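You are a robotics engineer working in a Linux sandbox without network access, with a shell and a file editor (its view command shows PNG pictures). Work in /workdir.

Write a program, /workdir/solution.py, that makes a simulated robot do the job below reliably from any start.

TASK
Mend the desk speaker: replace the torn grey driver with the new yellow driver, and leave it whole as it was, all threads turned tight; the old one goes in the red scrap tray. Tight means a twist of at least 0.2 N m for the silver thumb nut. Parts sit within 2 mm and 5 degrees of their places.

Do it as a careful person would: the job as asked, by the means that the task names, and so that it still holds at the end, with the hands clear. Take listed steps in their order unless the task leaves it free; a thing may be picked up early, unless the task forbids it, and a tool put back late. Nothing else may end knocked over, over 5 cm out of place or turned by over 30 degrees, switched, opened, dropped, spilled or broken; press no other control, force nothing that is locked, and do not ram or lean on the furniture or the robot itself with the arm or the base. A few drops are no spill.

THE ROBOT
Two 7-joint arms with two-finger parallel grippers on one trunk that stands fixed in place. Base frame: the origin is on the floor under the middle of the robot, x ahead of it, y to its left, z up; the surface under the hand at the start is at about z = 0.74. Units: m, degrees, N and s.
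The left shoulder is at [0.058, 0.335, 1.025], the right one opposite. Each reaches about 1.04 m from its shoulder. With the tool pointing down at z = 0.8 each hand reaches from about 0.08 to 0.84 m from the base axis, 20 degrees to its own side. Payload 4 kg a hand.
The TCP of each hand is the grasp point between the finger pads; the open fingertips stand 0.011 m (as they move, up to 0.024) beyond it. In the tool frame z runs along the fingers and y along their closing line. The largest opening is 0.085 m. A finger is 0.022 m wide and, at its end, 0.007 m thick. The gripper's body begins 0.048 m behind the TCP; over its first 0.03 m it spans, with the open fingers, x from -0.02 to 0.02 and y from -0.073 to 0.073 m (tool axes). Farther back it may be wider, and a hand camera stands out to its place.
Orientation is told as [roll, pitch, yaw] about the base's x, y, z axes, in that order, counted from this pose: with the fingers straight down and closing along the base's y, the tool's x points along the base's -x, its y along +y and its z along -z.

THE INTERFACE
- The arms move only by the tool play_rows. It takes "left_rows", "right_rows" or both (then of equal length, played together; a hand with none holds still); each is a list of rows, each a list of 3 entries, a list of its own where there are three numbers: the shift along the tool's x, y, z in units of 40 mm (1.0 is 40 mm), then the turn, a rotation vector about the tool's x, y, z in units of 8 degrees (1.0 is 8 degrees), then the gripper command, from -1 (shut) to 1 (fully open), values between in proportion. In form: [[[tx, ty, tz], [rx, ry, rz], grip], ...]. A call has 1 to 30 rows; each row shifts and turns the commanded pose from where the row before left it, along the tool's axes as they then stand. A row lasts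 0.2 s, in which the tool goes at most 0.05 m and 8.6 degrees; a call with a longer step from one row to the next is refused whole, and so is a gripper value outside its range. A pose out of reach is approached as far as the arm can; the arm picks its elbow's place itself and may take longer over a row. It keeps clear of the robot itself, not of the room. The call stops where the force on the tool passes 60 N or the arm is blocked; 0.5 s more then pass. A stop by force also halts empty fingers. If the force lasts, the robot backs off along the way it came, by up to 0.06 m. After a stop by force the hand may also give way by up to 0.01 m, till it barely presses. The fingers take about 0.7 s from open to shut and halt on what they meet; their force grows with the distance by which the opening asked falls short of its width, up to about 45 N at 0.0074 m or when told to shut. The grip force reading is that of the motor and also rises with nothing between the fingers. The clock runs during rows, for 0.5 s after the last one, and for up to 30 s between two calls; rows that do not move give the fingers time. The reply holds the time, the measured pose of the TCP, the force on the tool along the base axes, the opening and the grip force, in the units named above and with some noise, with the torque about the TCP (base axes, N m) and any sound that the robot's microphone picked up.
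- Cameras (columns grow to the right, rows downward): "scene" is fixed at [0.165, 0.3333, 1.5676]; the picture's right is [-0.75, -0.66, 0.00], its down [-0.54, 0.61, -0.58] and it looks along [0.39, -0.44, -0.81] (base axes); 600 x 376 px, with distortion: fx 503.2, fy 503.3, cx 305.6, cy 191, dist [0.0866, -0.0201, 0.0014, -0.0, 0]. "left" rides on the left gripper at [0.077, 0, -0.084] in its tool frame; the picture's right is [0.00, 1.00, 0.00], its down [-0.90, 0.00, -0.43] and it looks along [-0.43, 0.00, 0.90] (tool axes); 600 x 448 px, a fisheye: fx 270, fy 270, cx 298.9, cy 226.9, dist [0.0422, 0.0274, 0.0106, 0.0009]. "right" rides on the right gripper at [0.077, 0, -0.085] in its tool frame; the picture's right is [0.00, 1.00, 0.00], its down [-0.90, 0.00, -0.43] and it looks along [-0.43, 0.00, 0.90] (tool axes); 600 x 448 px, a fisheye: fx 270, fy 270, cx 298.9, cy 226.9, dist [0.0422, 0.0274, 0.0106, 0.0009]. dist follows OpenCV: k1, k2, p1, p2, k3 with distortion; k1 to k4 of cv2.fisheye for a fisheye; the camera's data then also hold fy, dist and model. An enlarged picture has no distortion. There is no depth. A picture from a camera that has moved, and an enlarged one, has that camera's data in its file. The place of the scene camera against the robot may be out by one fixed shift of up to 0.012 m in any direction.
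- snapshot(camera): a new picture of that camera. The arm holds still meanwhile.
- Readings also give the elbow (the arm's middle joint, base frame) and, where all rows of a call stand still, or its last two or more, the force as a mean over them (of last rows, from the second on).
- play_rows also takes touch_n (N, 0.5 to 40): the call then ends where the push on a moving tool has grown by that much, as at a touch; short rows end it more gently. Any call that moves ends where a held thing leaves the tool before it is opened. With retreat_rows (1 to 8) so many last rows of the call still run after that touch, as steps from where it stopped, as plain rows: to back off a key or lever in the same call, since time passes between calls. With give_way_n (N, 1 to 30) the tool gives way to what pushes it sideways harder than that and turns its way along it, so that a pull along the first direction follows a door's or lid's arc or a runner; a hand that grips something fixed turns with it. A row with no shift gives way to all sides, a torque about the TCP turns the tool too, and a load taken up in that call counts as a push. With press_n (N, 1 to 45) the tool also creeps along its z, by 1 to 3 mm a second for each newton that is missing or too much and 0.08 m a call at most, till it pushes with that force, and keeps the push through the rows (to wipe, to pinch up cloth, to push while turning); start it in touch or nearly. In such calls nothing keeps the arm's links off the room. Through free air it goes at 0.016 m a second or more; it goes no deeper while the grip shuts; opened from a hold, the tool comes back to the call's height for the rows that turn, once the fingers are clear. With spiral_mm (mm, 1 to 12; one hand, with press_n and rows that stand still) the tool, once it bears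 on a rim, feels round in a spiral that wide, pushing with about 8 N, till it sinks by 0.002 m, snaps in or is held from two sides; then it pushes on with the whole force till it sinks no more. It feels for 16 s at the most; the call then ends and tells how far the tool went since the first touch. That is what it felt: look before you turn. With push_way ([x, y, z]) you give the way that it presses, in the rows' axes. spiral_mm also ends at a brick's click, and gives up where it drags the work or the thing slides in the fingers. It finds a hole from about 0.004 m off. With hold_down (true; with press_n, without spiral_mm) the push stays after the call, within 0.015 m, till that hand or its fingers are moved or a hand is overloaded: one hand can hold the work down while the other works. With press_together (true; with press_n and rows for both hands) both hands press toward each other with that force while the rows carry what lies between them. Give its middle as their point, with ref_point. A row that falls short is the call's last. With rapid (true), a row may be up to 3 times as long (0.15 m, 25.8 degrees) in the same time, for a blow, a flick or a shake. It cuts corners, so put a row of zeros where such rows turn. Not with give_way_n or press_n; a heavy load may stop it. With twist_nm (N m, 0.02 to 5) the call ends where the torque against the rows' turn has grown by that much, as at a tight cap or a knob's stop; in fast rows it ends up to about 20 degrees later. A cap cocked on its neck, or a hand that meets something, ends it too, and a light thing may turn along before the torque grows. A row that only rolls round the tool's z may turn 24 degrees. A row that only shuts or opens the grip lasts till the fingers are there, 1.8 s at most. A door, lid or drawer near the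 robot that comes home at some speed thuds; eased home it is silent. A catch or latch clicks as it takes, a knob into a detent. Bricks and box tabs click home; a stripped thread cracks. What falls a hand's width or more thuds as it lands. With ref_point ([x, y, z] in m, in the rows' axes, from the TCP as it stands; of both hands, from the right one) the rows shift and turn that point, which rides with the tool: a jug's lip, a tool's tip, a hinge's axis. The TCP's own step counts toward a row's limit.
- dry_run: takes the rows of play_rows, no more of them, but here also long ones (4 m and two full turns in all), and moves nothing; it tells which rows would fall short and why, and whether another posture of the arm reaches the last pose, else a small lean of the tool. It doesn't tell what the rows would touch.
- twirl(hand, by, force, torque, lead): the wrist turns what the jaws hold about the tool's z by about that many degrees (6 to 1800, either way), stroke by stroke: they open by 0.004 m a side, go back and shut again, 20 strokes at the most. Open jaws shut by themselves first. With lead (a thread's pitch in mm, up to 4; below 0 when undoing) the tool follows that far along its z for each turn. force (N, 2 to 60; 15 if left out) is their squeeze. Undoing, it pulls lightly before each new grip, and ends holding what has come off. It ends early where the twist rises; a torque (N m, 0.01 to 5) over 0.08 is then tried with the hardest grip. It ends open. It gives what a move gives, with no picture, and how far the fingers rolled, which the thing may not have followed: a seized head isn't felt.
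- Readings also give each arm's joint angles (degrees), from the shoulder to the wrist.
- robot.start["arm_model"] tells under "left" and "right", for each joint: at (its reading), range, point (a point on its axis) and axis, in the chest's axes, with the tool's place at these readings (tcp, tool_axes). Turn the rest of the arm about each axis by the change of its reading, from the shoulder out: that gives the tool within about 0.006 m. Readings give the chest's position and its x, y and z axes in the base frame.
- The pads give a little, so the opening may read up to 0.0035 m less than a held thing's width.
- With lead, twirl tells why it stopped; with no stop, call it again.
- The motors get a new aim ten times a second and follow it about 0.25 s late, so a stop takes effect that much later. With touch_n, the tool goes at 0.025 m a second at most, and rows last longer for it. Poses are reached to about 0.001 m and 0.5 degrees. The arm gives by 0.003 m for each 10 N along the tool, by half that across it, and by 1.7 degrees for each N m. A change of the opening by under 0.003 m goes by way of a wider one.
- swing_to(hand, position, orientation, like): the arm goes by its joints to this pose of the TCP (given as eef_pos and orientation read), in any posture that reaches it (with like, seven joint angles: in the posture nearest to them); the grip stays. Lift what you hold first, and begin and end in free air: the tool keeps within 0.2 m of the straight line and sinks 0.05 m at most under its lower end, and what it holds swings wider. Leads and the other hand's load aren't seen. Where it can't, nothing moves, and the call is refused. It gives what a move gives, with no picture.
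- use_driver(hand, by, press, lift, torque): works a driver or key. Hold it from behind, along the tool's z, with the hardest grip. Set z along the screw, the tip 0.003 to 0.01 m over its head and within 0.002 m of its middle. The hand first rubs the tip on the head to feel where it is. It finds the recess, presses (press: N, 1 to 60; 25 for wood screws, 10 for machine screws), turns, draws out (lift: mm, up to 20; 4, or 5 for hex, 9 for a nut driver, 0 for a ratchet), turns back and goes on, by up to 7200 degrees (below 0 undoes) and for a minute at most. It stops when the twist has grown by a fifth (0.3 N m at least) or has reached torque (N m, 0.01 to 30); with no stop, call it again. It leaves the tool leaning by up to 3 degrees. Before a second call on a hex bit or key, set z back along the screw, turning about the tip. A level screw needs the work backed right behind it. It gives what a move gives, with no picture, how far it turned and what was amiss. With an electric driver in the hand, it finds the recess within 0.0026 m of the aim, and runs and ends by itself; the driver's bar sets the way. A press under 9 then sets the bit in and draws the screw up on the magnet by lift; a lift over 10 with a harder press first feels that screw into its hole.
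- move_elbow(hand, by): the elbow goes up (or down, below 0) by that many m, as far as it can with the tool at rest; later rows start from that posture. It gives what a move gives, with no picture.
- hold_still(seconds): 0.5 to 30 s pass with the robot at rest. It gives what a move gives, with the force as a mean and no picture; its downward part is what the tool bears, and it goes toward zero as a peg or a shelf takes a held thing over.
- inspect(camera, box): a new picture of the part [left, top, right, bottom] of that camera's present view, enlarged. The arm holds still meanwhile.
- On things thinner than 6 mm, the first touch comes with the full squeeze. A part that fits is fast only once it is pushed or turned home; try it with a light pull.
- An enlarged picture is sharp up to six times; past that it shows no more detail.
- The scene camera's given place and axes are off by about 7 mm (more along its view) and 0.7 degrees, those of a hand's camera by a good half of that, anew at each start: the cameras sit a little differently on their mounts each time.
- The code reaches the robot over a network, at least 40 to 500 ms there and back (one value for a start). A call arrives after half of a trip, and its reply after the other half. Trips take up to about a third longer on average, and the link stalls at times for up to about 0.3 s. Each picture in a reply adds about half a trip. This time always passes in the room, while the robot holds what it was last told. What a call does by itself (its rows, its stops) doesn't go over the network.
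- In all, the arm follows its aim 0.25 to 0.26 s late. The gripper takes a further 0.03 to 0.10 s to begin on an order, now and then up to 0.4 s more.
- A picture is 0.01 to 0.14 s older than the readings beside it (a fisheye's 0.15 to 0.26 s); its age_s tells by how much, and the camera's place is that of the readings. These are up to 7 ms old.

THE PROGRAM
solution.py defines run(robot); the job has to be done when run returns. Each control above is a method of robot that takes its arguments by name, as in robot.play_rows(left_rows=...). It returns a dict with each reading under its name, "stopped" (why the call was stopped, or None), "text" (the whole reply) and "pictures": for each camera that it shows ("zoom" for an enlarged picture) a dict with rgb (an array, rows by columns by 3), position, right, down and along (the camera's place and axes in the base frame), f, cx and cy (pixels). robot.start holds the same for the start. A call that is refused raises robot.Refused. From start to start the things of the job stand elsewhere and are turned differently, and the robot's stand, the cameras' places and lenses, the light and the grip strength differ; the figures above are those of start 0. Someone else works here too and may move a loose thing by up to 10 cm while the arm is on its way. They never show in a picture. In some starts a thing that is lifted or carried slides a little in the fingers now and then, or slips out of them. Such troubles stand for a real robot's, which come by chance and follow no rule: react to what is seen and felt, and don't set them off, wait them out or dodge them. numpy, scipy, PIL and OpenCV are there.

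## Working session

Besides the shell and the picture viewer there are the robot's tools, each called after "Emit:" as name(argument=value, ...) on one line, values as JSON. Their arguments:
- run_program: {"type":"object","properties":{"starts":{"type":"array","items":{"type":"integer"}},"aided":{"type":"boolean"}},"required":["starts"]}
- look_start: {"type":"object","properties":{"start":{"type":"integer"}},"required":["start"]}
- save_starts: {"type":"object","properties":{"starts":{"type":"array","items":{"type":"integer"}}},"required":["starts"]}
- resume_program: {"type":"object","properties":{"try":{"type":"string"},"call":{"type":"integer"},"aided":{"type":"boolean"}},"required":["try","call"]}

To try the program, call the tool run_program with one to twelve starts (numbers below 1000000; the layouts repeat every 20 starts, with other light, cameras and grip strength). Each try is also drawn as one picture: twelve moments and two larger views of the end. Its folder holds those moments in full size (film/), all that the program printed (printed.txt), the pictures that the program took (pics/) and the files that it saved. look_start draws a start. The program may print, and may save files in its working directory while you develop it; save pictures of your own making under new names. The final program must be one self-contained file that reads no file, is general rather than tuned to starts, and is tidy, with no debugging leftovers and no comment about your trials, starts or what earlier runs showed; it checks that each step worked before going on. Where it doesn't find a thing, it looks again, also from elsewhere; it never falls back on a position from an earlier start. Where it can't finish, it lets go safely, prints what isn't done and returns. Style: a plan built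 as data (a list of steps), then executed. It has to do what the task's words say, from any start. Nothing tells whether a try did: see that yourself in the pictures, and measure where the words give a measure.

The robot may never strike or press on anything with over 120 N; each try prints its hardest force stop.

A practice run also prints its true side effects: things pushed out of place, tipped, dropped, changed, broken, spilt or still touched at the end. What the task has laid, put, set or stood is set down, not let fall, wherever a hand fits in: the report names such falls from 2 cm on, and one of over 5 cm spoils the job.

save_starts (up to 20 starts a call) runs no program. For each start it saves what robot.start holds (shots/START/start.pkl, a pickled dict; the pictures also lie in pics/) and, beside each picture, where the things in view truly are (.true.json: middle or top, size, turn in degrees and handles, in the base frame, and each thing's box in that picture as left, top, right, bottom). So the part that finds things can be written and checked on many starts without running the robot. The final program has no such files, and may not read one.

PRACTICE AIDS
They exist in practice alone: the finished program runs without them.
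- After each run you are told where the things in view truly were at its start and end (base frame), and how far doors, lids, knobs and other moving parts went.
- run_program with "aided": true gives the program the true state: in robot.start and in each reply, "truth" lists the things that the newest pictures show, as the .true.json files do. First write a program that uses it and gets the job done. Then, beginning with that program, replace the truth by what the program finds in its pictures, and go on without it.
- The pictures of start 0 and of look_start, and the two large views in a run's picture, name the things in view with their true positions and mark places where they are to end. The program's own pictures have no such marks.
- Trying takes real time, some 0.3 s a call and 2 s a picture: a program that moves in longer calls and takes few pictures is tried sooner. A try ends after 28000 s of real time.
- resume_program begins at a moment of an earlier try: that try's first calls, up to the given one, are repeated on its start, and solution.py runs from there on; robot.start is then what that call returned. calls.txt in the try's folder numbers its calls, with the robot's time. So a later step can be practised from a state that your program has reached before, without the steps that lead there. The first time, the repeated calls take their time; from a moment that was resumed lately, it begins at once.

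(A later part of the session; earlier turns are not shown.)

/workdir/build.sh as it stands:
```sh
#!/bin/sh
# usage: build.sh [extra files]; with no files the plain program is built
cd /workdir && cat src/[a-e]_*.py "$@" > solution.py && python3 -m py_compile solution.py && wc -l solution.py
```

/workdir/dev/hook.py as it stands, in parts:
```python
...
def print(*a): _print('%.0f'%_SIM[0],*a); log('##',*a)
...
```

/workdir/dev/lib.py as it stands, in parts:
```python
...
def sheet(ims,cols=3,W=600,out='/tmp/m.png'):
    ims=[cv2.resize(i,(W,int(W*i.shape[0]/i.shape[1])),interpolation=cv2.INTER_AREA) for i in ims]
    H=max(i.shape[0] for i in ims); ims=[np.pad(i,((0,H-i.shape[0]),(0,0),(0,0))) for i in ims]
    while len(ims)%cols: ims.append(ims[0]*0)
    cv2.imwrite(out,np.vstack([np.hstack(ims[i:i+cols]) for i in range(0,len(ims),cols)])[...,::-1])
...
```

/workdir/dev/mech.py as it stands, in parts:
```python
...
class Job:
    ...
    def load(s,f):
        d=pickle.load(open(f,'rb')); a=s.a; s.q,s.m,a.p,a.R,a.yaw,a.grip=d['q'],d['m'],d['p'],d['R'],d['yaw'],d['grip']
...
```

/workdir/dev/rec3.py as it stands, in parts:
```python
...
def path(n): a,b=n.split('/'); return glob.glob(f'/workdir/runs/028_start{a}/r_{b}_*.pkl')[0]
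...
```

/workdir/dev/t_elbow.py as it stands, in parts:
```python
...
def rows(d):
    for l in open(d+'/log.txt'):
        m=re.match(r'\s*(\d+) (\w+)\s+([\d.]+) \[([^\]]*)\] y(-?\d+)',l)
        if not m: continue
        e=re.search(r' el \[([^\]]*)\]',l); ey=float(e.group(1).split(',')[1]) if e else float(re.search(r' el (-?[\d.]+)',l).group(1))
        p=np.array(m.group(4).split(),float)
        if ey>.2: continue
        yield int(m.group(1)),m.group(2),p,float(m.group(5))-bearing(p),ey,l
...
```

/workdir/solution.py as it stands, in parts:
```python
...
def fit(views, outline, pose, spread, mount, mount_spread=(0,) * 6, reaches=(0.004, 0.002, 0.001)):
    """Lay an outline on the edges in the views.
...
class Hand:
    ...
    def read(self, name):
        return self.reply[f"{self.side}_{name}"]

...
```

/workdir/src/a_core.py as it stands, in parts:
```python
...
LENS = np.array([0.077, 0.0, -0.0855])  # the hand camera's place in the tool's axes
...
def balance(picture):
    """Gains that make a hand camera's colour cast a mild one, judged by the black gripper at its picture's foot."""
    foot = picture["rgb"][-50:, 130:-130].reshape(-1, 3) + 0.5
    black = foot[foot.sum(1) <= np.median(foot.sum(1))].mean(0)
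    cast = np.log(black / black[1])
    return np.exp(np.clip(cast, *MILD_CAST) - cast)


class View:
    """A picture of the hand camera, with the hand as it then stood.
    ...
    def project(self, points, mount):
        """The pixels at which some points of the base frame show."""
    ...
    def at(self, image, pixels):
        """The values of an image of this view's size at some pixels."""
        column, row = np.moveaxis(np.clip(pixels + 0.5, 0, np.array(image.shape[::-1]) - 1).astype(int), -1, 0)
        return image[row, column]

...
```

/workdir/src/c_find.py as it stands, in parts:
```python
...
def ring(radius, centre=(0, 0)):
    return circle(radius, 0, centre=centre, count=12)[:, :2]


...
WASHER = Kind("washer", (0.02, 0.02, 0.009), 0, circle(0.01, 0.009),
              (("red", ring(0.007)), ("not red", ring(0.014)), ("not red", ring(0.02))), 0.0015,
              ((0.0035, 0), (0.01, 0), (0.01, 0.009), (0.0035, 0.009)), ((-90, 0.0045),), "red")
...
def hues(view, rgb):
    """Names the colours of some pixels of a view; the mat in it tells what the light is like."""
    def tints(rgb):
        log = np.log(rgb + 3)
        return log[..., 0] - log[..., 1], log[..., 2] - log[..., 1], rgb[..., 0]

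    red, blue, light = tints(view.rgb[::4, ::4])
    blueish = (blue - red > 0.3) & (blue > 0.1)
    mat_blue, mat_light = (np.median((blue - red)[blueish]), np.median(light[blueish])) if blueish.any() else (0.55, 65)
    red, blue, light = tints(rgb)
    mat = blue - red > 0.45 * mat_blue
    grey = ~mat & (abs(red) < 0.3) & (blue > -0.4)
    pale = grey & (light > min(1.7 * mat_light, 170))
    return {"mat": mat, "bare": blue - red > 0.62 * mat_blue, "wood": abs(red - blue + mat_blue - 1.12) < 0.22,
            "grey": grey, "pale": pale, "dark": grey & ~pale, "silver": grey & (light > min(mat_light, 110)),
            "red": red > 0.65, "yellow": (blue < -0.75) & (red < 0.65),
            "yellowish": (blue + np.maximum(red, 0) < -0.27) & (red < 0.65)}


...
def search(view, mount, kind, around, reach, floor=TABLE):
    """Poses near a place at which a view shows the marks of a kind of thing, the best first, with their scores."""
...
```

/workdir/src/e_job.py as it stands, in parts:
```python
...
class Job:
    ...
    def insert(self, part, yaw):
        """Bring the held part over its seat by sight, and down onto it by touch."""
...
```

Emit:
run_program(starts=[300,301,302,303,304,305,306,307,308,309,310])

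```text
start 300: the program ran to its end; ended at 1062 s after 623 calls; force stops 0; side effects: none; picture: runs/060_start300/film.png
truly, at the start (base frame, m): wooden speaker cabinet middle [0.513, -0.054, 0.796], turned -93.0 degrees; new yellow driver middle [0.542, -0.27, 0.758], turned -107.0 degrees; black clamp plate middle [0.514, -0.03, 0.82], turned -93.0 degrees; silver grille middle [0.514, -0.03, 0.826], turned -93.0 degrees; red rubber washer middle [0.516, 0.017, 0.835], turned -93.0 degrees; red rubber washer middle [0.511, -0.077, 0.835], turned -93.0 degrees; silver thumb nut middle [0.516, 0.017, 0.847], turned -93.0 degrees; silver thumb nut middle [0.511, -0.077, 0.847], turned -93.0 degrees; torn grey driver middle [0.514, -0.03, 0.8], turned -93.0 degrees; scrap top [0.61, 0.205, 0.744], turned -90.0 degrees; red scrap tray middle [0.61, 0.205, 0.755], turned -90.0 degrees; desk speaker leaflet middle [0.716, -0.103, 0.873], turned -89.0 degrees; red silicone pad middle [0.425, 0.405, 0.744], turned 0.0 degrees; press plate middle [0.595, 0.415, 0.757], turned -90.0 degrees
truly, at the end (base frame, m): wooden speaker cabinet middle [0.508, -0.06, 0.796], turned -94.0 degrees; new yellow driver middle [0.511, -0.036, 0.8], turned -109.0 degrees; black clamp plate middle [0.511, -0.036, 0.82], turned -95.0 degrees; silver grille middle [0.511, -0.037, 0.826], turned -94.0 degrees; red rubber washer middle [0.514, 0.012, 0.835], turned -67.0 degrees; red rubber washer middle [0.507, -0.083, 0.835], turned -73.0 degrees; silver thumb nut middle [0.514, 0.011, 0.847], turned -24.0 degrees; silver thumb nut middle [0.507, -0.083, 0.847], turned -31.0 degrees; torn grey driver middle [0.61, 0.206, 0.762], turned -100.0 degrees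; scrap top [0.61, 0.205, 0.744], turned -90.0 degrees; desk speaker leaflet middle [0.716, -0.103, 0.873], turned -89.0 degrees; red silicone pad middle [0.425, 0.405, 0.744], turned 0.0 degrees; black thumb nut middle [0.382, 0.539, 0.747], turned -90.0 degrees; red scrap tray middle [0.61, 0.205, 0.755], turned -90.0 degrees; yellow buffer middle [0.442, 0.55, 0.746], turned -90.0 degrees; black thumb nut middle [0.382, 0.601, 0.747], turned -90.0 degrees
install grille: the grille doesn't go into its place
install grille: the grille has left the fingers
install grille: the grille can't be found
The speaker is mended.

start 301: the program ran to its end; ended at 1257 s after 995 calls; force stops 0; side effects: none; picture: runs/060_start301/film.png
truly, at the start (base frame, m): wooden speaker cabinet middle [0.435, -0.152, 0.796], turned -135.0 degrees; new yellow driver middle [0.447, -0.336, 0.758], turned -103.0 degrees; black clamp plate middle [0.452, -0.135, 0.82], turned -135.0 degrees; silver grille middle [0.452, -0.135, 0.826], turned -135.0 degrees; red rubber washer middle [0.486, -0.102, 0.835], turned -135.0 degrees; red rubber washer middle [0.419, -0.169, 0.835], turned -135.0 degrees; silver thumb nut middle [0.486, -0.102, 0.847], turned -135.0 degrees; silver thumb nut middle [0.419, -0.169, 0.847], turned -135.0 degrees; torn grey driver middle [0.452, -0.135, 0.8], turned -135.0 degrees; scrap top [0.51, 0.105, 0.744], turned -90.0 degrees; desk speaker leaflet middle [0.671, -0.181, 0.873], turned -91.0 degrees; red scrap tray middle [0.51, 0.105, 0.755], turned -90.0 degrees; press plate middle [0.495, 0.315, 0.757], turned -90.0 degrees; red silicone pad middle [0.325, 0.305, 0.744], turned 0.0 degrees
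truly, at the end (base frame, m): wooden speaker cabinet middle [0.433, -0.154, 0.796], turned -135.0 degrees; new yellow driver middle [0.45, -0.136, 0.8], turned -47.0 degrees; black clamp plate middle [0.451, -0.137, 0.82], turned -135.0 degrees; silver grille middle [0.45, -0.138, 0.826], turned -134.0 degrees; red rubber washer middle [0.34, 0.051, 0.744], turned -138.0 degrees; red rubber washer middle [0.417, -0.171, 0.835], turned -127.0 degrees; silver thumb nut middle [0.398, 0.069, 0.747], turned -25.0 degrees; silver thumb nut middle [0.5, -0.228, 0.747], turned -95.0 degrees; torn grey driver middle [0.511, 0.105, 0.762], turned -139.0 degrees; scrap top [0.51, 0.105, 0.744], turned -90.0 degrees; desk speaker leaflet middle [0.671, -0.181, 0.873], turned -91.0 degrees; yellow buffer middle [0.342, 0.45, 0.746], turned -90.0 degrees; black thumb nut middle [0.282, 0.439, 0.747], turned -90.0 degrees; yellow buffer middle [0.342, 0.505, 0.746], turned -90.0 degrees; black thumb nut middle [0.282, 0.501, 0.747], turned -90.0 degrees; red silicone pad middle [0.325, 0.305, 0.744], turned 0.0 degrees
install clamp plate: the clamp plate has left the fingers
install outer washer: the outer washer isn't where it was seen
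install outer washer: the outer washer can't be found
install outer washer: the outer washer can't be found
install outer washer: the outer washer can't be found
install outer washer: the outer washer can't be found
install outer washer: the outer washer can't be found
install outer washer: the outer washer can't be found
install outer washer: the outer washer can't be found
install outer washer: the outer washer can't be found
install outer washer: the outer washer can't be found
Not done: install outer washer; start nut inner nut; run down inner nut; start nut outer nut; level outer nut and inner nut; tighten outer nut; tighten inner nut; check inner nut; check outer nut; withdraw

start 302: the program ran to its end; ended at 875 s after 514 calls; force stops 0; side effects: none; picture: runs/060_start302/film.png
truly, at the start (base frame, m): wooden speaker cabinet middle [0.449, -0.02, 0.796], turned -101.0 degrees; new yellow driver middle [0.476, -0.258, 0.758], turned -97.0 degrees; black clamp plate middle [0.453, 0.003, 0.82], turned -101.0 degrees; silver grille middle [0.453, 0.003, 0.826], turned -101.0 degrees; red rubber washer middle [0.462, 0.05, 0.835], turned -101.0 degrees; red rubber washer middle [0.445, -0.043, 0.835], turned -101.0 degrees; silver thumb nut middle [0.462, 0.05, 0.847], turned -101.0 degrees; silver thumb nut middle [0.445, -0.043, 0.847], turned -101.0 degrees; torn grey driver middle [0.453, 0.003, 0.8], turned -101.0 degrees; scrap top [0.56, 0.205, 0.744], turned -90.0 degrees; desk speaker leaflet middle [0.727, -0.121, 0.873], turned -94.0 degrees; red scrap tray middle [0.56, 0.205, 0.755], turned -90.0 degrees; red silicone pad middle [0.375, 0.405, 0.744], turned 0.0 degrees; press plate middle [0.545, 0.415,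 0.757], turned -90.0 degrees
truly, at the end (base frame, m): wooden speaker cabinet middle [0.447, -0.021, 0.796], turned -101.0 degrees; new yellow driver middle [0.451, 0.002, 0.8], turned -98.0 degrees; black clamp plate middle [0.451, 0.003, 0.82], turned -101.0 degrees; silver grille middle [0.452, 0.003, 0.826], turned -101.0 degrees; red rubber washer middle [0.46, 0.048, 0.835], turned -102.0 degrees; red rubber washer middle [0.442, -0.044, 0.835], turned -89.0 degrees; silver thumb nut middle [0.46, 0.049, 0.847], turned -84.0 degrees; silver thumb nut middle [0.442, -0.043, 0.847], turned -82.0 degrees; torn grey driver middle [0.561, 0.205, 0.762], turned -109.0 degrees; scrap top [0.56, 0.205, 0.744], turned -90.0 degrees; red silicone pad middle [0.375, 0.405, 0.744], turned 0.0 degrees; red scrap tray middle [0.56, 0.205, 0.755], turned -90.0 degrees; black thumb nut middle [0.332, 0.539, 0.747], turned -90.0 degrees; yellow buffer middle [0.392, 0.55, 0.746], turned -90.0 degrees; black thumb nut middle [0.332, 0.601, 0.747], turned -90.0 degrees; desk speaker leaflet middle [0.727, -0.121, 0.873], turned -94.0 degrees
The speaker is mended.

start 303: the program ran to its end; ended at 986 s after 524 calls; force stops 0; side effects: none; picture: runs/060_start303/film.png
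truly, at the start (base frame, m): wooden speaker cabinet middle [0.49, -0.166, 0.796], turned -91.0 degrees; new yellow driver middle [0.516, -0.3, 0.758], turned -82.0 degrees; black clamp plate middle [0.49, -0.142, 0.82], turned -91.0 degrees; silver grille middle [0.49, -0.142, 0.826], turned -91.0 degrees; red rubber washer middle [0.491, -0.095, 0.835], turned -91.0 degrees; red rubber washer middle [0.489, -0.189, 0.835], turned -91.0 degrees; silver thumb nut middle [0.491, -0.095, 0.847], turned -91.0 degrees; silver thumb nut middle [0.489, -0.189, 0.847], turned -91.0 degrees; torn grey driver middle [0.49, -0.142, 0.8], turned -91.0 degrees; scrap top [0.487, 0.077, 0.744], turned -170.0 degrees; red scrap tray middle [0.487, 0.077, 0.755], turned -170.0 degrees; desk speaker leaflet middle [0.687, -0.079, 0.873], turned -87.0 degrees; press plate middle [0.495, 0.365, 0.757], turned -90.0 degrees; red silicone pad middle [0.325, 0.355, 0.744], turned 0.0 degrees
truly, at the end (base frame, m): wooden speaker cabinet middle [0.489, -0.167, 0.796], turned -92.0 degrees; new yellow driver middle [0.491, -0.142, 0.8], turned -85.0 degrees; black clamp plate middle [0.491, -0.144, 0.82], turned -92.0 degrees; silver grille middle [0.491, -0.142, 0.826], turned -92.0 degrees; red rubber washer middle [0.492, -0.096, 0.835], turned -110.0 degrees; red rubber washer middle [0.489, -0.19, 0.835], turned -70.0 degrees; silver thumb nut middle [0.492, -0.096, 0.847], turned 12.0 degrees; silver thumb nut middle [0.489, -0.19, 0.847], turned -11.0 degrees; torn grey driver middle [0.487, 0.077, 0.762], turned -91.0 degrees; scrap top [0.487, 0.077, 0.744], turned -170.0 degrees; desk speaker leaflet middle [0.687, -0.079, 0.873], turned -87.0 degrees; red scrap tray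 middle [0.487, 0.077, 0.755], turned -170.0 degrees; red silicone pad middle [0.325, 0.355, 0.744], turned 0.0 degrees; black thumb nut middle [0.282, 0.489, 0.747], turned -90.0 degrees; yellow buffer middle [0.342, 0.5, 0.746], turned -90.0 degrees; black thumb nut middle [0.282, 0.551, 0.747], turned -90.0 degrees
The speaker is mended.

start 304: the program ran to its end; ended at 1159 s after 594 calls; force stops 0; side effects: none; picture: runs/060_start304/film.png
truly, at the start (base frame, m): wooden speaker cabinet middle [0.438, -0.02, 0.796], turned -68.0 degrees; new yellow driver middle [0.549, -0.202, 0.758], turned -79.0 degrees; black clamp plate middle [0.429, 0.002, 0.82], turned -68.0 degrees; silver grille middle [0.429, 0.002, 0.826], turned -68.0 degrees; red rubber washer middle [0.411, 0.045, 0.835], turned -68.0 degrees; red rubber washer middle [0.446, -0.042, 0.835], turned -68.0 degrees; silver thumb nut middle [0.411, 0.045, 0.847], turned -68.0 degrees; silver thumb nut middle [0.446, -0.042, 0.847], turned -68.0 degrees; torn grey driver middle [0.429, 0.002, 0.8], turned -68.0 degrees; scrap top [0.56, 0.205, 0.744], turned -90.0 degrees; red scrap tray middle [0.56, 0.205, 0.755], turned -90.0 degrees; desk speaker leaflet middle [0.742, 0.012, 0.873], turned -92.0 degrees; red silicone pad middle [0.375, 0.405, 0.744], turned 0.0 degrees; press plate middle [0.545, 0.415, 0.757], turned -90.0 degrees
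truly, at the end (base frame, m): wooden speaker cabinet middle [0.436, -0.019, 0.796], turned -68.0 degrees; new yellow driver middle [0.428, 0.003, 0.8], turned -78.0 degrees; black clamp plate middle [0.427, 0.004, 0.82], turned -69.0 degrees; silver grille middle [0.428, 0.003, 0.826], turned -68.0 degrees; red rubber washer middle [0.41, 0.048, 0.835], turned -53.0 degrees; red rubber washer middle [0.445, -0.041, 0.835], turned -64.0 degrees; silver thumb nut middle [0.41, 0.047, 0.847], turned -24.0 degrees; silver thumb nut middle [0.445, -0.04, 0.847], turned 7.0 degrees; torn grey driver middle [0.561, 0.206, 0.762], turned -70.0 degrees; scrap top [0.56, 0.206, 0.744], turned -90.0 degrees; red silicone pad middle [0.375, 0.405, 0.744], turned 0.0 degrees; black thumb nut middle [0.332, 0.539, 0.747], turned -90.0 degrees; yellow buffer middle [0.392, 0.55, 0.746], turned -90.0 degrees; red scrap tray middle [0.56, 0.206, 0.755], turned -90.0 degrees; black thumb nut middle [0.332, 0.601, 0.747], turned -90.0 degrees; yellow buffer middle [0.392, 0.605, 0.746], turned -90.0 degrees
remove grille: stopped in row 6 (right hand): the held thing left the tool; the commanded pose is now the measured one
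The speaker is mended.

start 305: the program ran to its end; ended at 874 s after 540 calls; force stops 0; side effects: none; picture: runs/060_start305/film.png
truly, at the start (base frame, m): wooden speaker cabinet middle [0.386, -0.219, 0.796], turned -65.0 degrees; new yellow driver middle [0.512, -0.338, 0.758], turned -90.0 degrees; black clamp plate middle [0.375, -0.197, 0.82], turned -65.0 degrees; silver grille middle [0.375, -0.197, 0.826], turned -65.0 degrees; red rubber washer middle [0.355, -0.155, 0.835], turned -65.0 degrees; red rubber washer middle [0.396, -0.24, 0.835], turned -65.0 degrees; silver thumb nut middle [0.355, -0.155, 0.847], turned -65.0 degrees; silver thumb nut middle [0.396, -0.24, 0.847], turned -65.0 degrees; torn grey driver middle [0.375, -0.197, 0.8], turned -65.0 degrees; scrap top [0.428, 0.063, 0.744], turned 55.0 degrees; red scrap tray middle [0.428, 0.063, 0.755], turned 55.0 degrees; desk speaker leaflet middle [0.668, -0.147, 0.873], turned -88.0 degrees
truly, at the end (base frame, m): wooden speaker cabinet middle [0.386, -0.219, 0.796], turned -64.0 degrees; new yellow driver middle [0.376, -0.198, 0.8], turned -94.0 degrees; black clamp plate middle [0.376, -0.197, 0.82], turned -65.0 degrees; silver grille middle [0.376, -0.198, 0.826], turned -65.0 degrees; red rubber washer middle [0.356, -0.154, 0.835], turned -44.0 degrees; red rubber washer middle [0.396, -0.24, 0.835], turned -85.0 degrees; silver thumb nut middle [0.356, -0.155, 0.847], turned 12.0 degrees; silver thumb nut middle [0.396, -0.239, 0.847], turned -17.0 degrees; torn grey driver middle [0.43, 0.062, 0.762], turned -63.0 degrees; scrap top [0.428, 0.063, 0.744], turned 55.0 degrees; red silicone pad middle [0.325, 0.355, 0.744], turned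 0.0 degrees; black thumb nut middle [0.282, 0.489, 0.747], turned -90.0 degrees; yellow buffer middle [0.342, 0.5, 0.746], turned -90.0 degrees; black thumb nut middle [0.282, 0.551, 0.747], turned -90.0 degrees; yellow buffer middle [0.342, 0.555, 0.746], turned -90.0 degrees; red scrap tray middle [0.428, 0.063, 0.755], turned 55.0 degrees
The speaker is mended.

start 306: the program ran to its end; ended at 841 s after 514 calls; force stops 0; side effects: none; picture: runs/060_start306/film.png
truly, at the start (base frame, m): wooden speaker cabinet middle [0.45, -0.242, 0.796], turned -116.0 degrees; new yellow driver middle [0.474, -0.384, 0.758], turned -101.0 degrees; black clamp plate middle [0.461, -0.22, 0.82], turned -116.0 degrees; silver grille middle [0.461, -0.22, 0.826], turned -116.0 degrees; red rubber washer middle [0.481, -0.178, 0.835], turned -116.0 degrees; red rubber washer middle [0.44, -0.263, 0.835], turned -116.0 degrees; silver thumb nut middle [0.481, -0.178, 0.847], turned -116.0 degrees; silver thumb nut middle [0.44, -0.263, 0.847], turned -116.0 degrees; torn grey driver middle [0.461, -0.22, 0.8], turned -116.0 degrees; scrap top [0.462, -0.03, 0.744], turned -17.0 degrees; red scrap tray middle [0.462, -0.03, 0.755], turned -17.0 degrees; red silicone pad middle [0.325, 0.255, 0.744], turned 0.0 degrees
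truly, at the end (base frame, m): wooden speaker cabinet middle [0.446, -0.244, 0.796], turned -116.0 degrees; new yellow driver middle [0.456, -0.224, 0.8], turned -136.0 degrees; black clamp plate middle [0.457, -0.223, 0.82], turned -116.0 degrees; silver grille middle [0.455, -0.223, 0.826], turned -116.0 degrees; red rubber washer middle [0.476, -0.181, 0.835], turned -93.0 degrees; red rubber washer middle [0.435, -0.266, 0.835], turned -87.0 degrees; silver thumb nut middle [0.476, -0.18, 0.847], turned 42.0 degrees; silver thumb nut middle [0.436, -0.265, 0.847], turned -3.0 degrees; torn grey driver middle [0.461, -0.032, 0.762], turned -117.0 degrees; scrap top [0.462, -0.03, 0.744], turned -17.0 degrees; desk speaker leaflet middle [0.688, -0.155, 0.873], turned -93.0 degrees; red scrap tray middle [0.462, -0.03, 0.755], turned -17.0 degrees; yellow buffer middle [0.342, 0.4, 0.746], turned -90.0 degrees; yellow buffer middle [0.342, 0.455, 0.746], turned -90.0 degrees; black thumb nut middle [0.282, 0.389, 0.747], turned -90.0 degrees; black thumb nut middle [0.282, 0.451, 0.747], turned -90.0 degrees
The speaker is mended.

start 307: the program ran to its end; ended at 1088 s after 573 calls; force stops 0; side effects: none; picture: runs/060_start307/film.png
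truly, at the start (base frame, m): wooden speaker cabinet middle [0.409, -0.09, 0.796], turned -100.0 degrees; new yellow driver middle [0.48, -0.182, 0.758], turned -77.0 degrees; black clamp plate middle [0.413, -0.066, 0.82], turned -100.0 degrees; silver grille middle [0.413, -0.066, 0.826], turned -100.0 degrees; red rubber washer middle [0.422, -0.02, 0.835], turned -100.0 degrees; red rubber washer middle [0.405, -0.113, 0.835], turned -100.0 degrees; silver thumb nut middle [0.422, -0.02, 0.847], turned -100.0 degrees; silver thumb nut middle [0.405, -0.113, 0.847], turned -100.0 degrees; torn grey driver middle [0.413, -0.066, 0.8], turned -100.0 degrees; scrap top [0.431, 0.127, 0.744], turned 103.0 degrees; red scrap tray middle [0.431, 0.127, 0.755], turned 103.0 degrees; desk speaker leaflet middle [0.686, -0.084, 0.873], turned -101.0 degrees
truly, at the end (base frame, m): wooden speaker cabinet middle [0.406, -0.089, 0.796], turned -102.0 degrees; new yellow driver middle [0.411, -0.065, 0.8], turned -165.0 degrees; black clamp plate middle [0.411, -0.065, 0.82], turned -102.0 degrees; silver grille middle [0.412, -0.065, 0.826], turned -103.0 degrees; red rubber washer middle [0.421, -0.02, 0.835], turned -73.0 degrees; red rubber washer middle [0.401, -0.111, 0.835], turned -147.0 degrees; silver thumb nut middle [0.421, -0.019, 0.847], turned -35.0 degrees; silver thumb nut middle [0.402, -0.111, 0.847], turned 22.0 degrees; torn grey driver middle [0.43, 0.128, 0.762], turned -98.0 degrees; scrap top [0.431, 0.127, 0.744], turned 103.0 degrees; red scrap tray middle [0.431, 0.127, 0.755], turned 103.0 degrees; red silicone pad middle [0.375, 0.455, 0.744], turned 0.0 degrees; desk speaker leaflet middle [0.686, -0.084, 0.873], turned -101.0 degrees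; black thumb nut middle [0.332, 0.589, 0.747], turned -90.0 degrees; yellow buffer middle [0.392, 0.6, 0.746], turned -90.0 degrees; press plate middle [0.545, 0.465, 0.757], turned -90.0 degrees
unscrew outer nut: the outer nut has left the fingers
The speaker is mended.

start 308: the program ran to its end; ended at 377 s after 173 calls; force stops 0; side effects: none; picture: runs/060_start308/film.png
truly, at the start (base frame, m): wooden speaker cabinet middle [0.431, -0.159, 0.796], turned -23.0 degrees; black clamp plate middle [0.408, -0.15, 0.82], turned -23.0 degrees; silver grille middle [0.408, -0.15, 0.826], turned -23.0 degrees; red rubber washer middle [0.365, -0.132, 0.835], turned -23.0 degrees; red rubber washer middle [0.452, -0.168, 0.835], turned -23.0 degrees; silver thumb nut middle [0.365, -0.132, 0.847], turned -23.0 degrees; silver thumb nut middle [0.452, -0.168, 0.847], turned -23.0 degrees; torn grey driver middle [0.408, -0.15, 0.8], turned -23.0 degrees; scrap top [0.423, 0.092, 0.744], turned -76.0 degrees; red scrap tray middle [0.423, 0.092, 0.755], turned -76.0 degrees; desk speaker leaflet middle [0.693, -0.075, 0.873], turned -89.0 degrees
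truly, at the end (base frame, m): wooden speaker cabinet middle [0.431, -0.159, 0.796], turned -23.0 degrees; black clamp plate middle [0.408, -0.15, 0.82], turned -23.0 degrees; silver grille middle [0.408, -0.15, 0.826], turned -23.0 degrees; red rubber washer middle [0.365, -0.132, 0.835], turned -23.0 degrees; red rubber washer middle [0.452, -0.168, 0.835], turned -23.0 degrees; silver thumb nut middle [0.365, -0.132, 0.847], turned -23.0 degrees; silver thumb nut middle [0.452, -0.168, 0.847], turned -23.0 degrees; torn grey driver middle [0.408, -0.15, 0.8], turned -23.0 degrees; scrap top [0.423, 0.092, 0.744], turned -76.0 degrees; red silicone pad middle [0.375, 0.455, 0.744], turned 0.0 degrees; desk speaker leaflet middle [0.693, -0.075, 0.873], turned -89.0 degrees; black thumb nut middle [0.332, 0.589, 0.747], turned -90.0 degrees; yellow buffer middle [0.392, 0.6, 0.746], turned -90.0 degrees; press plate middle [0.545, 0.465, 0.757], turned -90.0 degrees; black thumb nut middle [0.332, 0.651, 0.747], turned -90.0 degrees; yellow buffer middle [0.392, 0.655, 0.746], turned -90.0 degrees
survey: the new driver can't be found
survey: the new driver can't be found
survey: the new driver can't be found
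survey: the new driver can't be found
survey: the new driver can't be found
survey: the new driver can't be found
survey: the new driver can't be found
survey: the new driver can't be found
survey: the new driver can't be found
survey: the new driver can't be found
Not done: survey; calibrate; unscrew inner nut; unscrew outer nut; remove inner washer; remove outer washer; remove grille; remove clamp plate; scrap old driver; install new driver; install clamp plate; install grille; install inner washer; install outer washer; start nut inner nut; run down inner nut; start nut outer nut; level outer nut and inner nut; tighten outer nut; tighten inner nut; check inner nut; check outer nut; withdraw

start 309: the program ran to its end; ended at 948 s after 526 calls; force stops 0; side effects: none; picture: runs/060_start309/film.png
truly, at the start (base frame, m): wooden speaker cabinet middle [0.391, -0.182, 0.796], turned -130.0 degrees; new yellow driver middle [0.46, -0.327, 0.758], turned -82.0 degrees; black clamp plate middle [0.406, -0.163, 0.82], turned -130.0 degrees; silver grille middle [0.406, -0.163, 0.826], turned -130.0 degrees; red rubber washer middle [0.437, -0.128, 0.835], turned -130.0 degrees; red rubber washer middle [0.376, -0.199, 0.835], turned -130.0 degrees; silver thumb nut middle [0.437, -0.128, 0.847], turned -130.0 degrees; silver thumb nut middle [0.376, -0.199, 0.847], turned -130.0 degrees; torn grey driver middle [0.406, -0.163, 0.8], turned -130.0 degrees; scrap top [0.445, 0.035, 0.744], turned 33.0 degrees; red scrap tray middle [0.445, 0.035, 0.755], turned 33.0 degrees; desk speaker leaflet middle [0.673, -0.222, 0.873], turned -94.0 degrees; red silicone pad middle [0.325, 0.305, 0.744], turned 0.0 degrees; press plate middle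 [0.495, 0.315, 0.757], turned -90.0 degrees
truly, at the end (base frame, m): wooden speaker cabinet middle [0.388, -0.183, 0.796], turned -132.0 degrees; new yellow driver middle [0.404, -0.166, 0.8], turned -85.0 degrees; black clamp plate middle [0.404, -0.164, 0.82], turned -132.0 degrees; silver grille middle [0.405, -0.165, 0.826], turned -132.0 degrees; red rubber washer middle [0.436, -0.131, 0.835], turned -116.0 degrees; red rubber washer middle [0.373, -0.2, 0.835], turned -114.0 degrees; silver thumb nut middle [0.436, -0.13, 0.847], turned -144.0 degrees; silver thumb nut middle [0.373, -0.2, 0.847], turned -70.0 degrees; torn grey driver middle [0.446, 0.034, 0.762], turned -113.0 degrees; scrap top [0.445, 0.035, 0.744], turned 33.0 degrees; desk speaker leaflet middle [0.673, -0.222, 0.873], turned -94.0 degrees; black thumb nut middle [0.282, 0.439, 0.747], turned -90.0 degrees; yellow buffer middle [0.342, 0.45, 0.746], turned -90.0 degrees; red scrap tray middle [0.445, 0.035, 0.755], turned 33.0 degrees; black thumb nut middle [0.282, 0.501, 0.747], turned -90.0 degrees; yellow buffer middle [0.342, 0.505, 0.746], turned -90.0 degrees
The speaker is mended.

start 310: the program ran to its end; ended at 387 s after 172 calls; force stops 0; side effects: none; picture: runs/060_start310/film.png
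truly, at the start (base frame, m): wooden speaker cabinet middle [0.5, -0.311, 0.81], turned -21.0 degrees; new yellow driver middle [0.603, -0.331, 0.759], turned -79.0 degrees; black clamp plate middle [0.475, -0.301, 0.83], turned -21.0 degrees; silver grille middle [0.474, -0.301, 0.837], turned -21.0 degrees; red rubber washer middle [0.43, -0.284, 0.839], turned -21.0 degrees; red rubber washer middle [0.516, -0.318, 0.853], turned -21.0 degrees; silver thumb nut middle [0.427, -0.283, 0.85], turned -21.0 degrees; silver thumb nut middle [0.514, -0.317, 0.864], turned -21.0 degrees; torn grey driver middle [0.478, -0.302, 0.811], turned -35.0 degrees; scrap top [0.517, -0.132, 0.744], turned 27.0 degrees; red scrap tray middle [0.517, -0.132, 0.755], turned 27.0 degrees; red silicone pad middle [0.425, 0.255, 0.744], turned 0.0 degrees
truly, at the end (base frame, m): wooden speaker cabinet middle [0.456, -0.289, 0.81], turned -14.0 degrees; new yellow driver middle [0.558, -0.298, 0.759], turned -75.0 degrees; black clamp plate middle [0.43, -0.282, 0.83], turned -14.0 degrees; silver grille middle [0.429, -0.282, 0.837], turned -14.0 degrees; red rubber washer middle [0.383, -0.27, 0.839], turned -16.0 degrees; red rubber washer middle [0.473, -0.293, 0.852], turned -14.0 degrees; silver thumb nut middle [0.381, -0.27, 0.85], turned -13.0 degrees; silver thumb nut middle [0.471, -0.293, 0.864], turned -14.0 degrees; torn grey driver middle [0.432, -0.283, 0.81], turned -23.0 degrees; scrap top [0.517, -0.132, 0.744], turned 27.0 degrees; black thumb nut middle [0.382, 0.389, 0.747], turned -90.0 degrees; black thumb nut middle [0.382, 0.451, 0.747], turned -90.0 degrees; yellow buffer middle [0.442, 0.4, 0.746], turned -90.0 degrees; yellow buffer middle [0.442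, 0.455, 0.746], turned -90.0 degrees; red scrap tray middle [0.517, -0.132, 0.755], turned 27.0 degrees; desk speaker leaflet middle [0.786, -0.224, 0.873], turned -88.0 degrees
survey: the cabinet and the new driver can't be found
survey: the cabinet and the new driver can't be found
survey: the cabinet and the new driver can't be found
survey: the cabinet and the new driver can't be found
survey: the cabinet and the new driver can't be found
survey: the cabinet and the new driver can't be found
survey: the cabinet and the new driver can't be found
survey: the cabinet and the new driver can't be found
survey: the cabinet and the new driver can't be found
survey: the cabinet and the new driver can't be found
Not done: survey; calibrate; unscrew inner nut; unscrew outer nut; remove inner washer; remove outer washer; remove grille; remove clamp plate; scrap old driver; install new driver; install clamp plate; install grille; install inner washer; install outer washer; start nut inner nut; run down inner nut; start nut outer nut; level outer nut and inner nut; tighten outer nut; tighten inner nut; check inner nut; check outer nut; withdraw
```

```bash
cd /workdir; python3 - <<'E'
import glob,os,json,numpy as np
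fs=sorted(glob.glob('runs/060_start301/pics/*.json'),key=lambda f:int(os.path.basename(f).split('_')[0]))
for f in fs:
    n=int(os.path.basename(f).split('_')[0])
    if 'zoom' in f and (n<215 or 280<n<380):
        d=json.load(open(f)); print(n,np.round(d['position'],3),round(d['f']),end=' | ')
E
```

```text
8 [ 0.502 -0.124  1.095] 358 | 10 [ 0.529 -0.043  0.988] 358 | 13 [ 0.487 -0.206  1.044] 358 | 15 [ 0.353 -0.214  0.98 ] 358 | 18 [ 0.357 -0.213  0.981] 446 | 119 [ 0.424 -0.149  0.98 ] 446 | 211 [ 0.472 -0.115  0.98 ] 446 | 283 [ 0.402 -0.024  0.875] 446 | 288 [ 0.505 -0.084  0.966] 446 | 321 [ 0.407 -0.036  0.877] 446 | 327 [ 0.503 -0.084  0.965] 446 | 332 [ 0.503 -0.082  0.982] 446 | 334 [ 0.39  -0.38   0.881] 446 | 339 [ 0.501 -0.083  0.971] 446 | 345 [ 0.503 -0.082  0.981] 446 | 347 [0.486 0.002 0.887] 446 | 352 [ 0.47  -0.116  0.973] 446 | 357 [ 0.47  -0.116  0.981] 446 | 359 [0.396 0.103 0.886] 446 | 366 [ 0.252 -0.103  1.045] 1129 | 367 [ 0.252 -0.102  1.045] 1119 | 368 [ 0.252 -0.103  1.045] 1765 | 369 [ 0.252 -0.103  1.045] 298 | 370 [ 0.252 -0.103  1.045] 588 | 373 [ 0.38  -0.138  1.045] 1336 | 374 [ 0.38  -0.138  1.045] 2238 | 375 [ 0.38  -0.138  1.045] 1376 | 376 [ 0.38  -0.138  1.045] 1506 | 377 [ 0.38  -0.138  1.045] 661 | 378 [ 0.38  -0.138  1.045] 695 | 
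```

View /workdir/runs/060_start301/film.png

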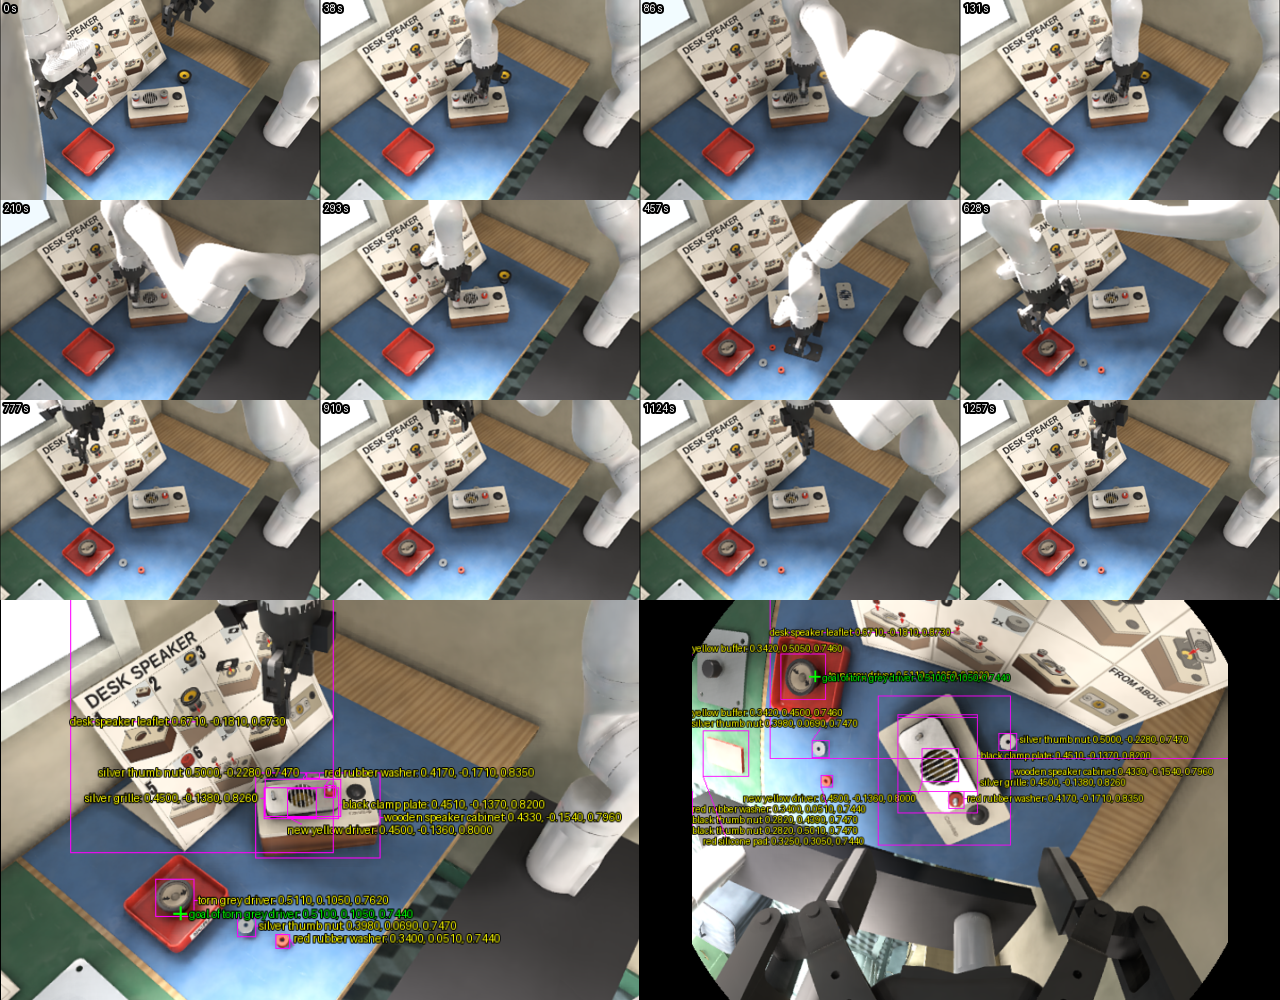

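```bash
cd /workdir/dev; cat > t_64.py <<'E'
from lib import *
R='../runs/060_start301/pics/'
g=balance({'rgb':cv2.imread(R+'000_right.png')[...,::-1]}); print(g)
def vw(f,g):
    d=json.load(open(f)); d['rgb']=cv2.imread(f[:-4]+'png')[...,::-1].copy()
    ax=np.column_stack([d[k] for k in ('right','down','along')]); cam=np.column_stack([(0,1,0),(-.902,0,-.431),(-.431,0,.902)])
    tool=Rotation.from_matrix(ax@cam.T).as_matrix(); return View(d,np.array(d['position'])-tool@LENS,tool,0.033,g)
ims=[]
for n,p in ((347,(0.41,0.01)),(359,(0.34,0.051)),(366,(0.34,0.051)),(373,(0.34,0.051))):
    v=vw(R+'%03d_zoom.json'%n,g); c=hues(v,v.rgb); im=np.clip(v.rgb,0,255).astype(np.uint8)
    px=v.project(np.insert(ring(0.007)+p,2,0.749,1),np.zeros(6)); col=v.at(v.rgb[...,0],px),v.at(v.rgb[...,1],px),v.at(v.rgb[...,2],px)
    print(n,np.median(col,1),[round(float(s),2) for _,s in search(v,np.zeros(6),WASHER,np.array(p),0.04)])
    m=np.zeros_like(im); m[c['grey']]=(120,120,120); m[c['pale']]=(255,255,255); m[c['mat']]=(0,120,120); m[c['bare']]=(0,0,255); m[c['wood']]=(150,90,30); m[c['red']]=(255,0,0)
    ims+=[im,m]
sheet(ims,4,330)
E
python3 t_64.py
```

```text
[1. 1. 1.]
347 [212.3983  75.7197  56.2259] [1.0, 0.35, 0.35]
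359 [253.6298 124.321   95.5676] [0.72, 0.35, 0.35]
366 [249.1022 107.3747  82.6094] [0.51]
373 [246.3979 230.6515 203.1052] []
```

View /tmp/m.png

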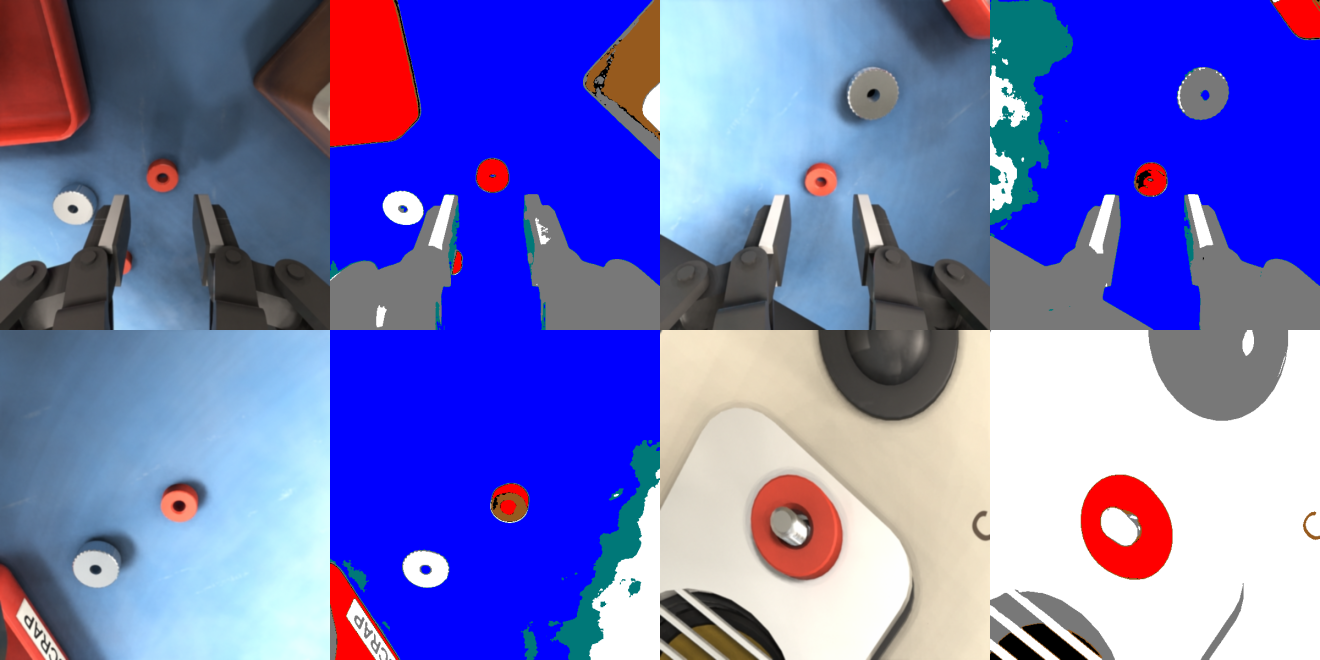

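```bash
cd /workdir; python3 - <<'E'
def sub(path, old, new):
    s=open(path).read(); assert s.count(old)==1,(path,old,s.count(old)); open(path,'w').write(s.replace(old,new))
sub('src/c_find.py','''    return {"mat": mat, "bare": blue - red > 0.62 * mat_blue, "wood": abs(red - blue + mat_blue - 1.12) < 0.22,
''','''    glaring = (light > 220) & (red > 0.42) & (blue > -0.4)  # overexposed red turns salmon
    wood = (abs(red - blue + mat_blue - 1.12) < 0.22) & ~glaring
    return {"mat": mat, "bare": blue - red > 0.62 * mat_blue, "wood": wood,
''')
sub('src/c_find.py','"red": red > 0.65, "yellow"','"red": (red > 0.65) | glaring, "yellow"')
E
./build.sh; awk 'length>120' solution.py | wc -l; cp -r src bak/src_061; cp solution.py bak/solution_061.py
cd dev; cat >> t_64.py <<'E'
v=vw(R+'359_zoom.json',g); p,s=search(v,np.zeros(6),WASHER,np.array((0.34,0.051)),0.04)[0]
print('fit share',fit([v],WASHER.outline,p,(0.005,0.005,0,0,0,0),np.zeros(6))[2])
# where else does the relaxed test fire?
hits=[]
for r in pickle.load(open('/tmp/rows.pkl','rb')):
    raw=cv2.imread(r[6])[...,::-1]; im=cv2.GaussianBlur((raw*balance({'rgb':raw})).astype(np.float32),(0,0),.8); l=np.log(im+3); red,blue=l[...,0]-l[...,1],l[...,2]-l[...,1]
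    new=(im[...,0]>220)&(red>0.42)&(blue>-0.4)&(red<=0.65); hits.append((int(new.sum()),r[0],raw,new))
hits.sort(key=lambda h:-h[0]); print([h[:2] for h in hits[:8]])
for n,s,raw,new in hits[:4]:
    im=raw.copy(); im[new]=(0,255,0); ims.append(im)
sheet(ims,4,330)
E
timeout 100 python3 t_64.py
```

```text
1779 solution.py
0
[1. 1. 1.]
347 [212.3983  75.7197  56.2259] [1.0, 0.35, 0.35]
359 [253.6298 124.321   95.5676] [0.96, 0.35, 0.33]
366 [249.1022 107.3747  82.6094] [0.84]
373 [246.3979 230.6515 203.1052] []
fit share 0.9375
[(721, 244), (718, 282), (683, 119), (636, 264), (615, 2), (569, 16), (285, 101), (272, 110)]
```

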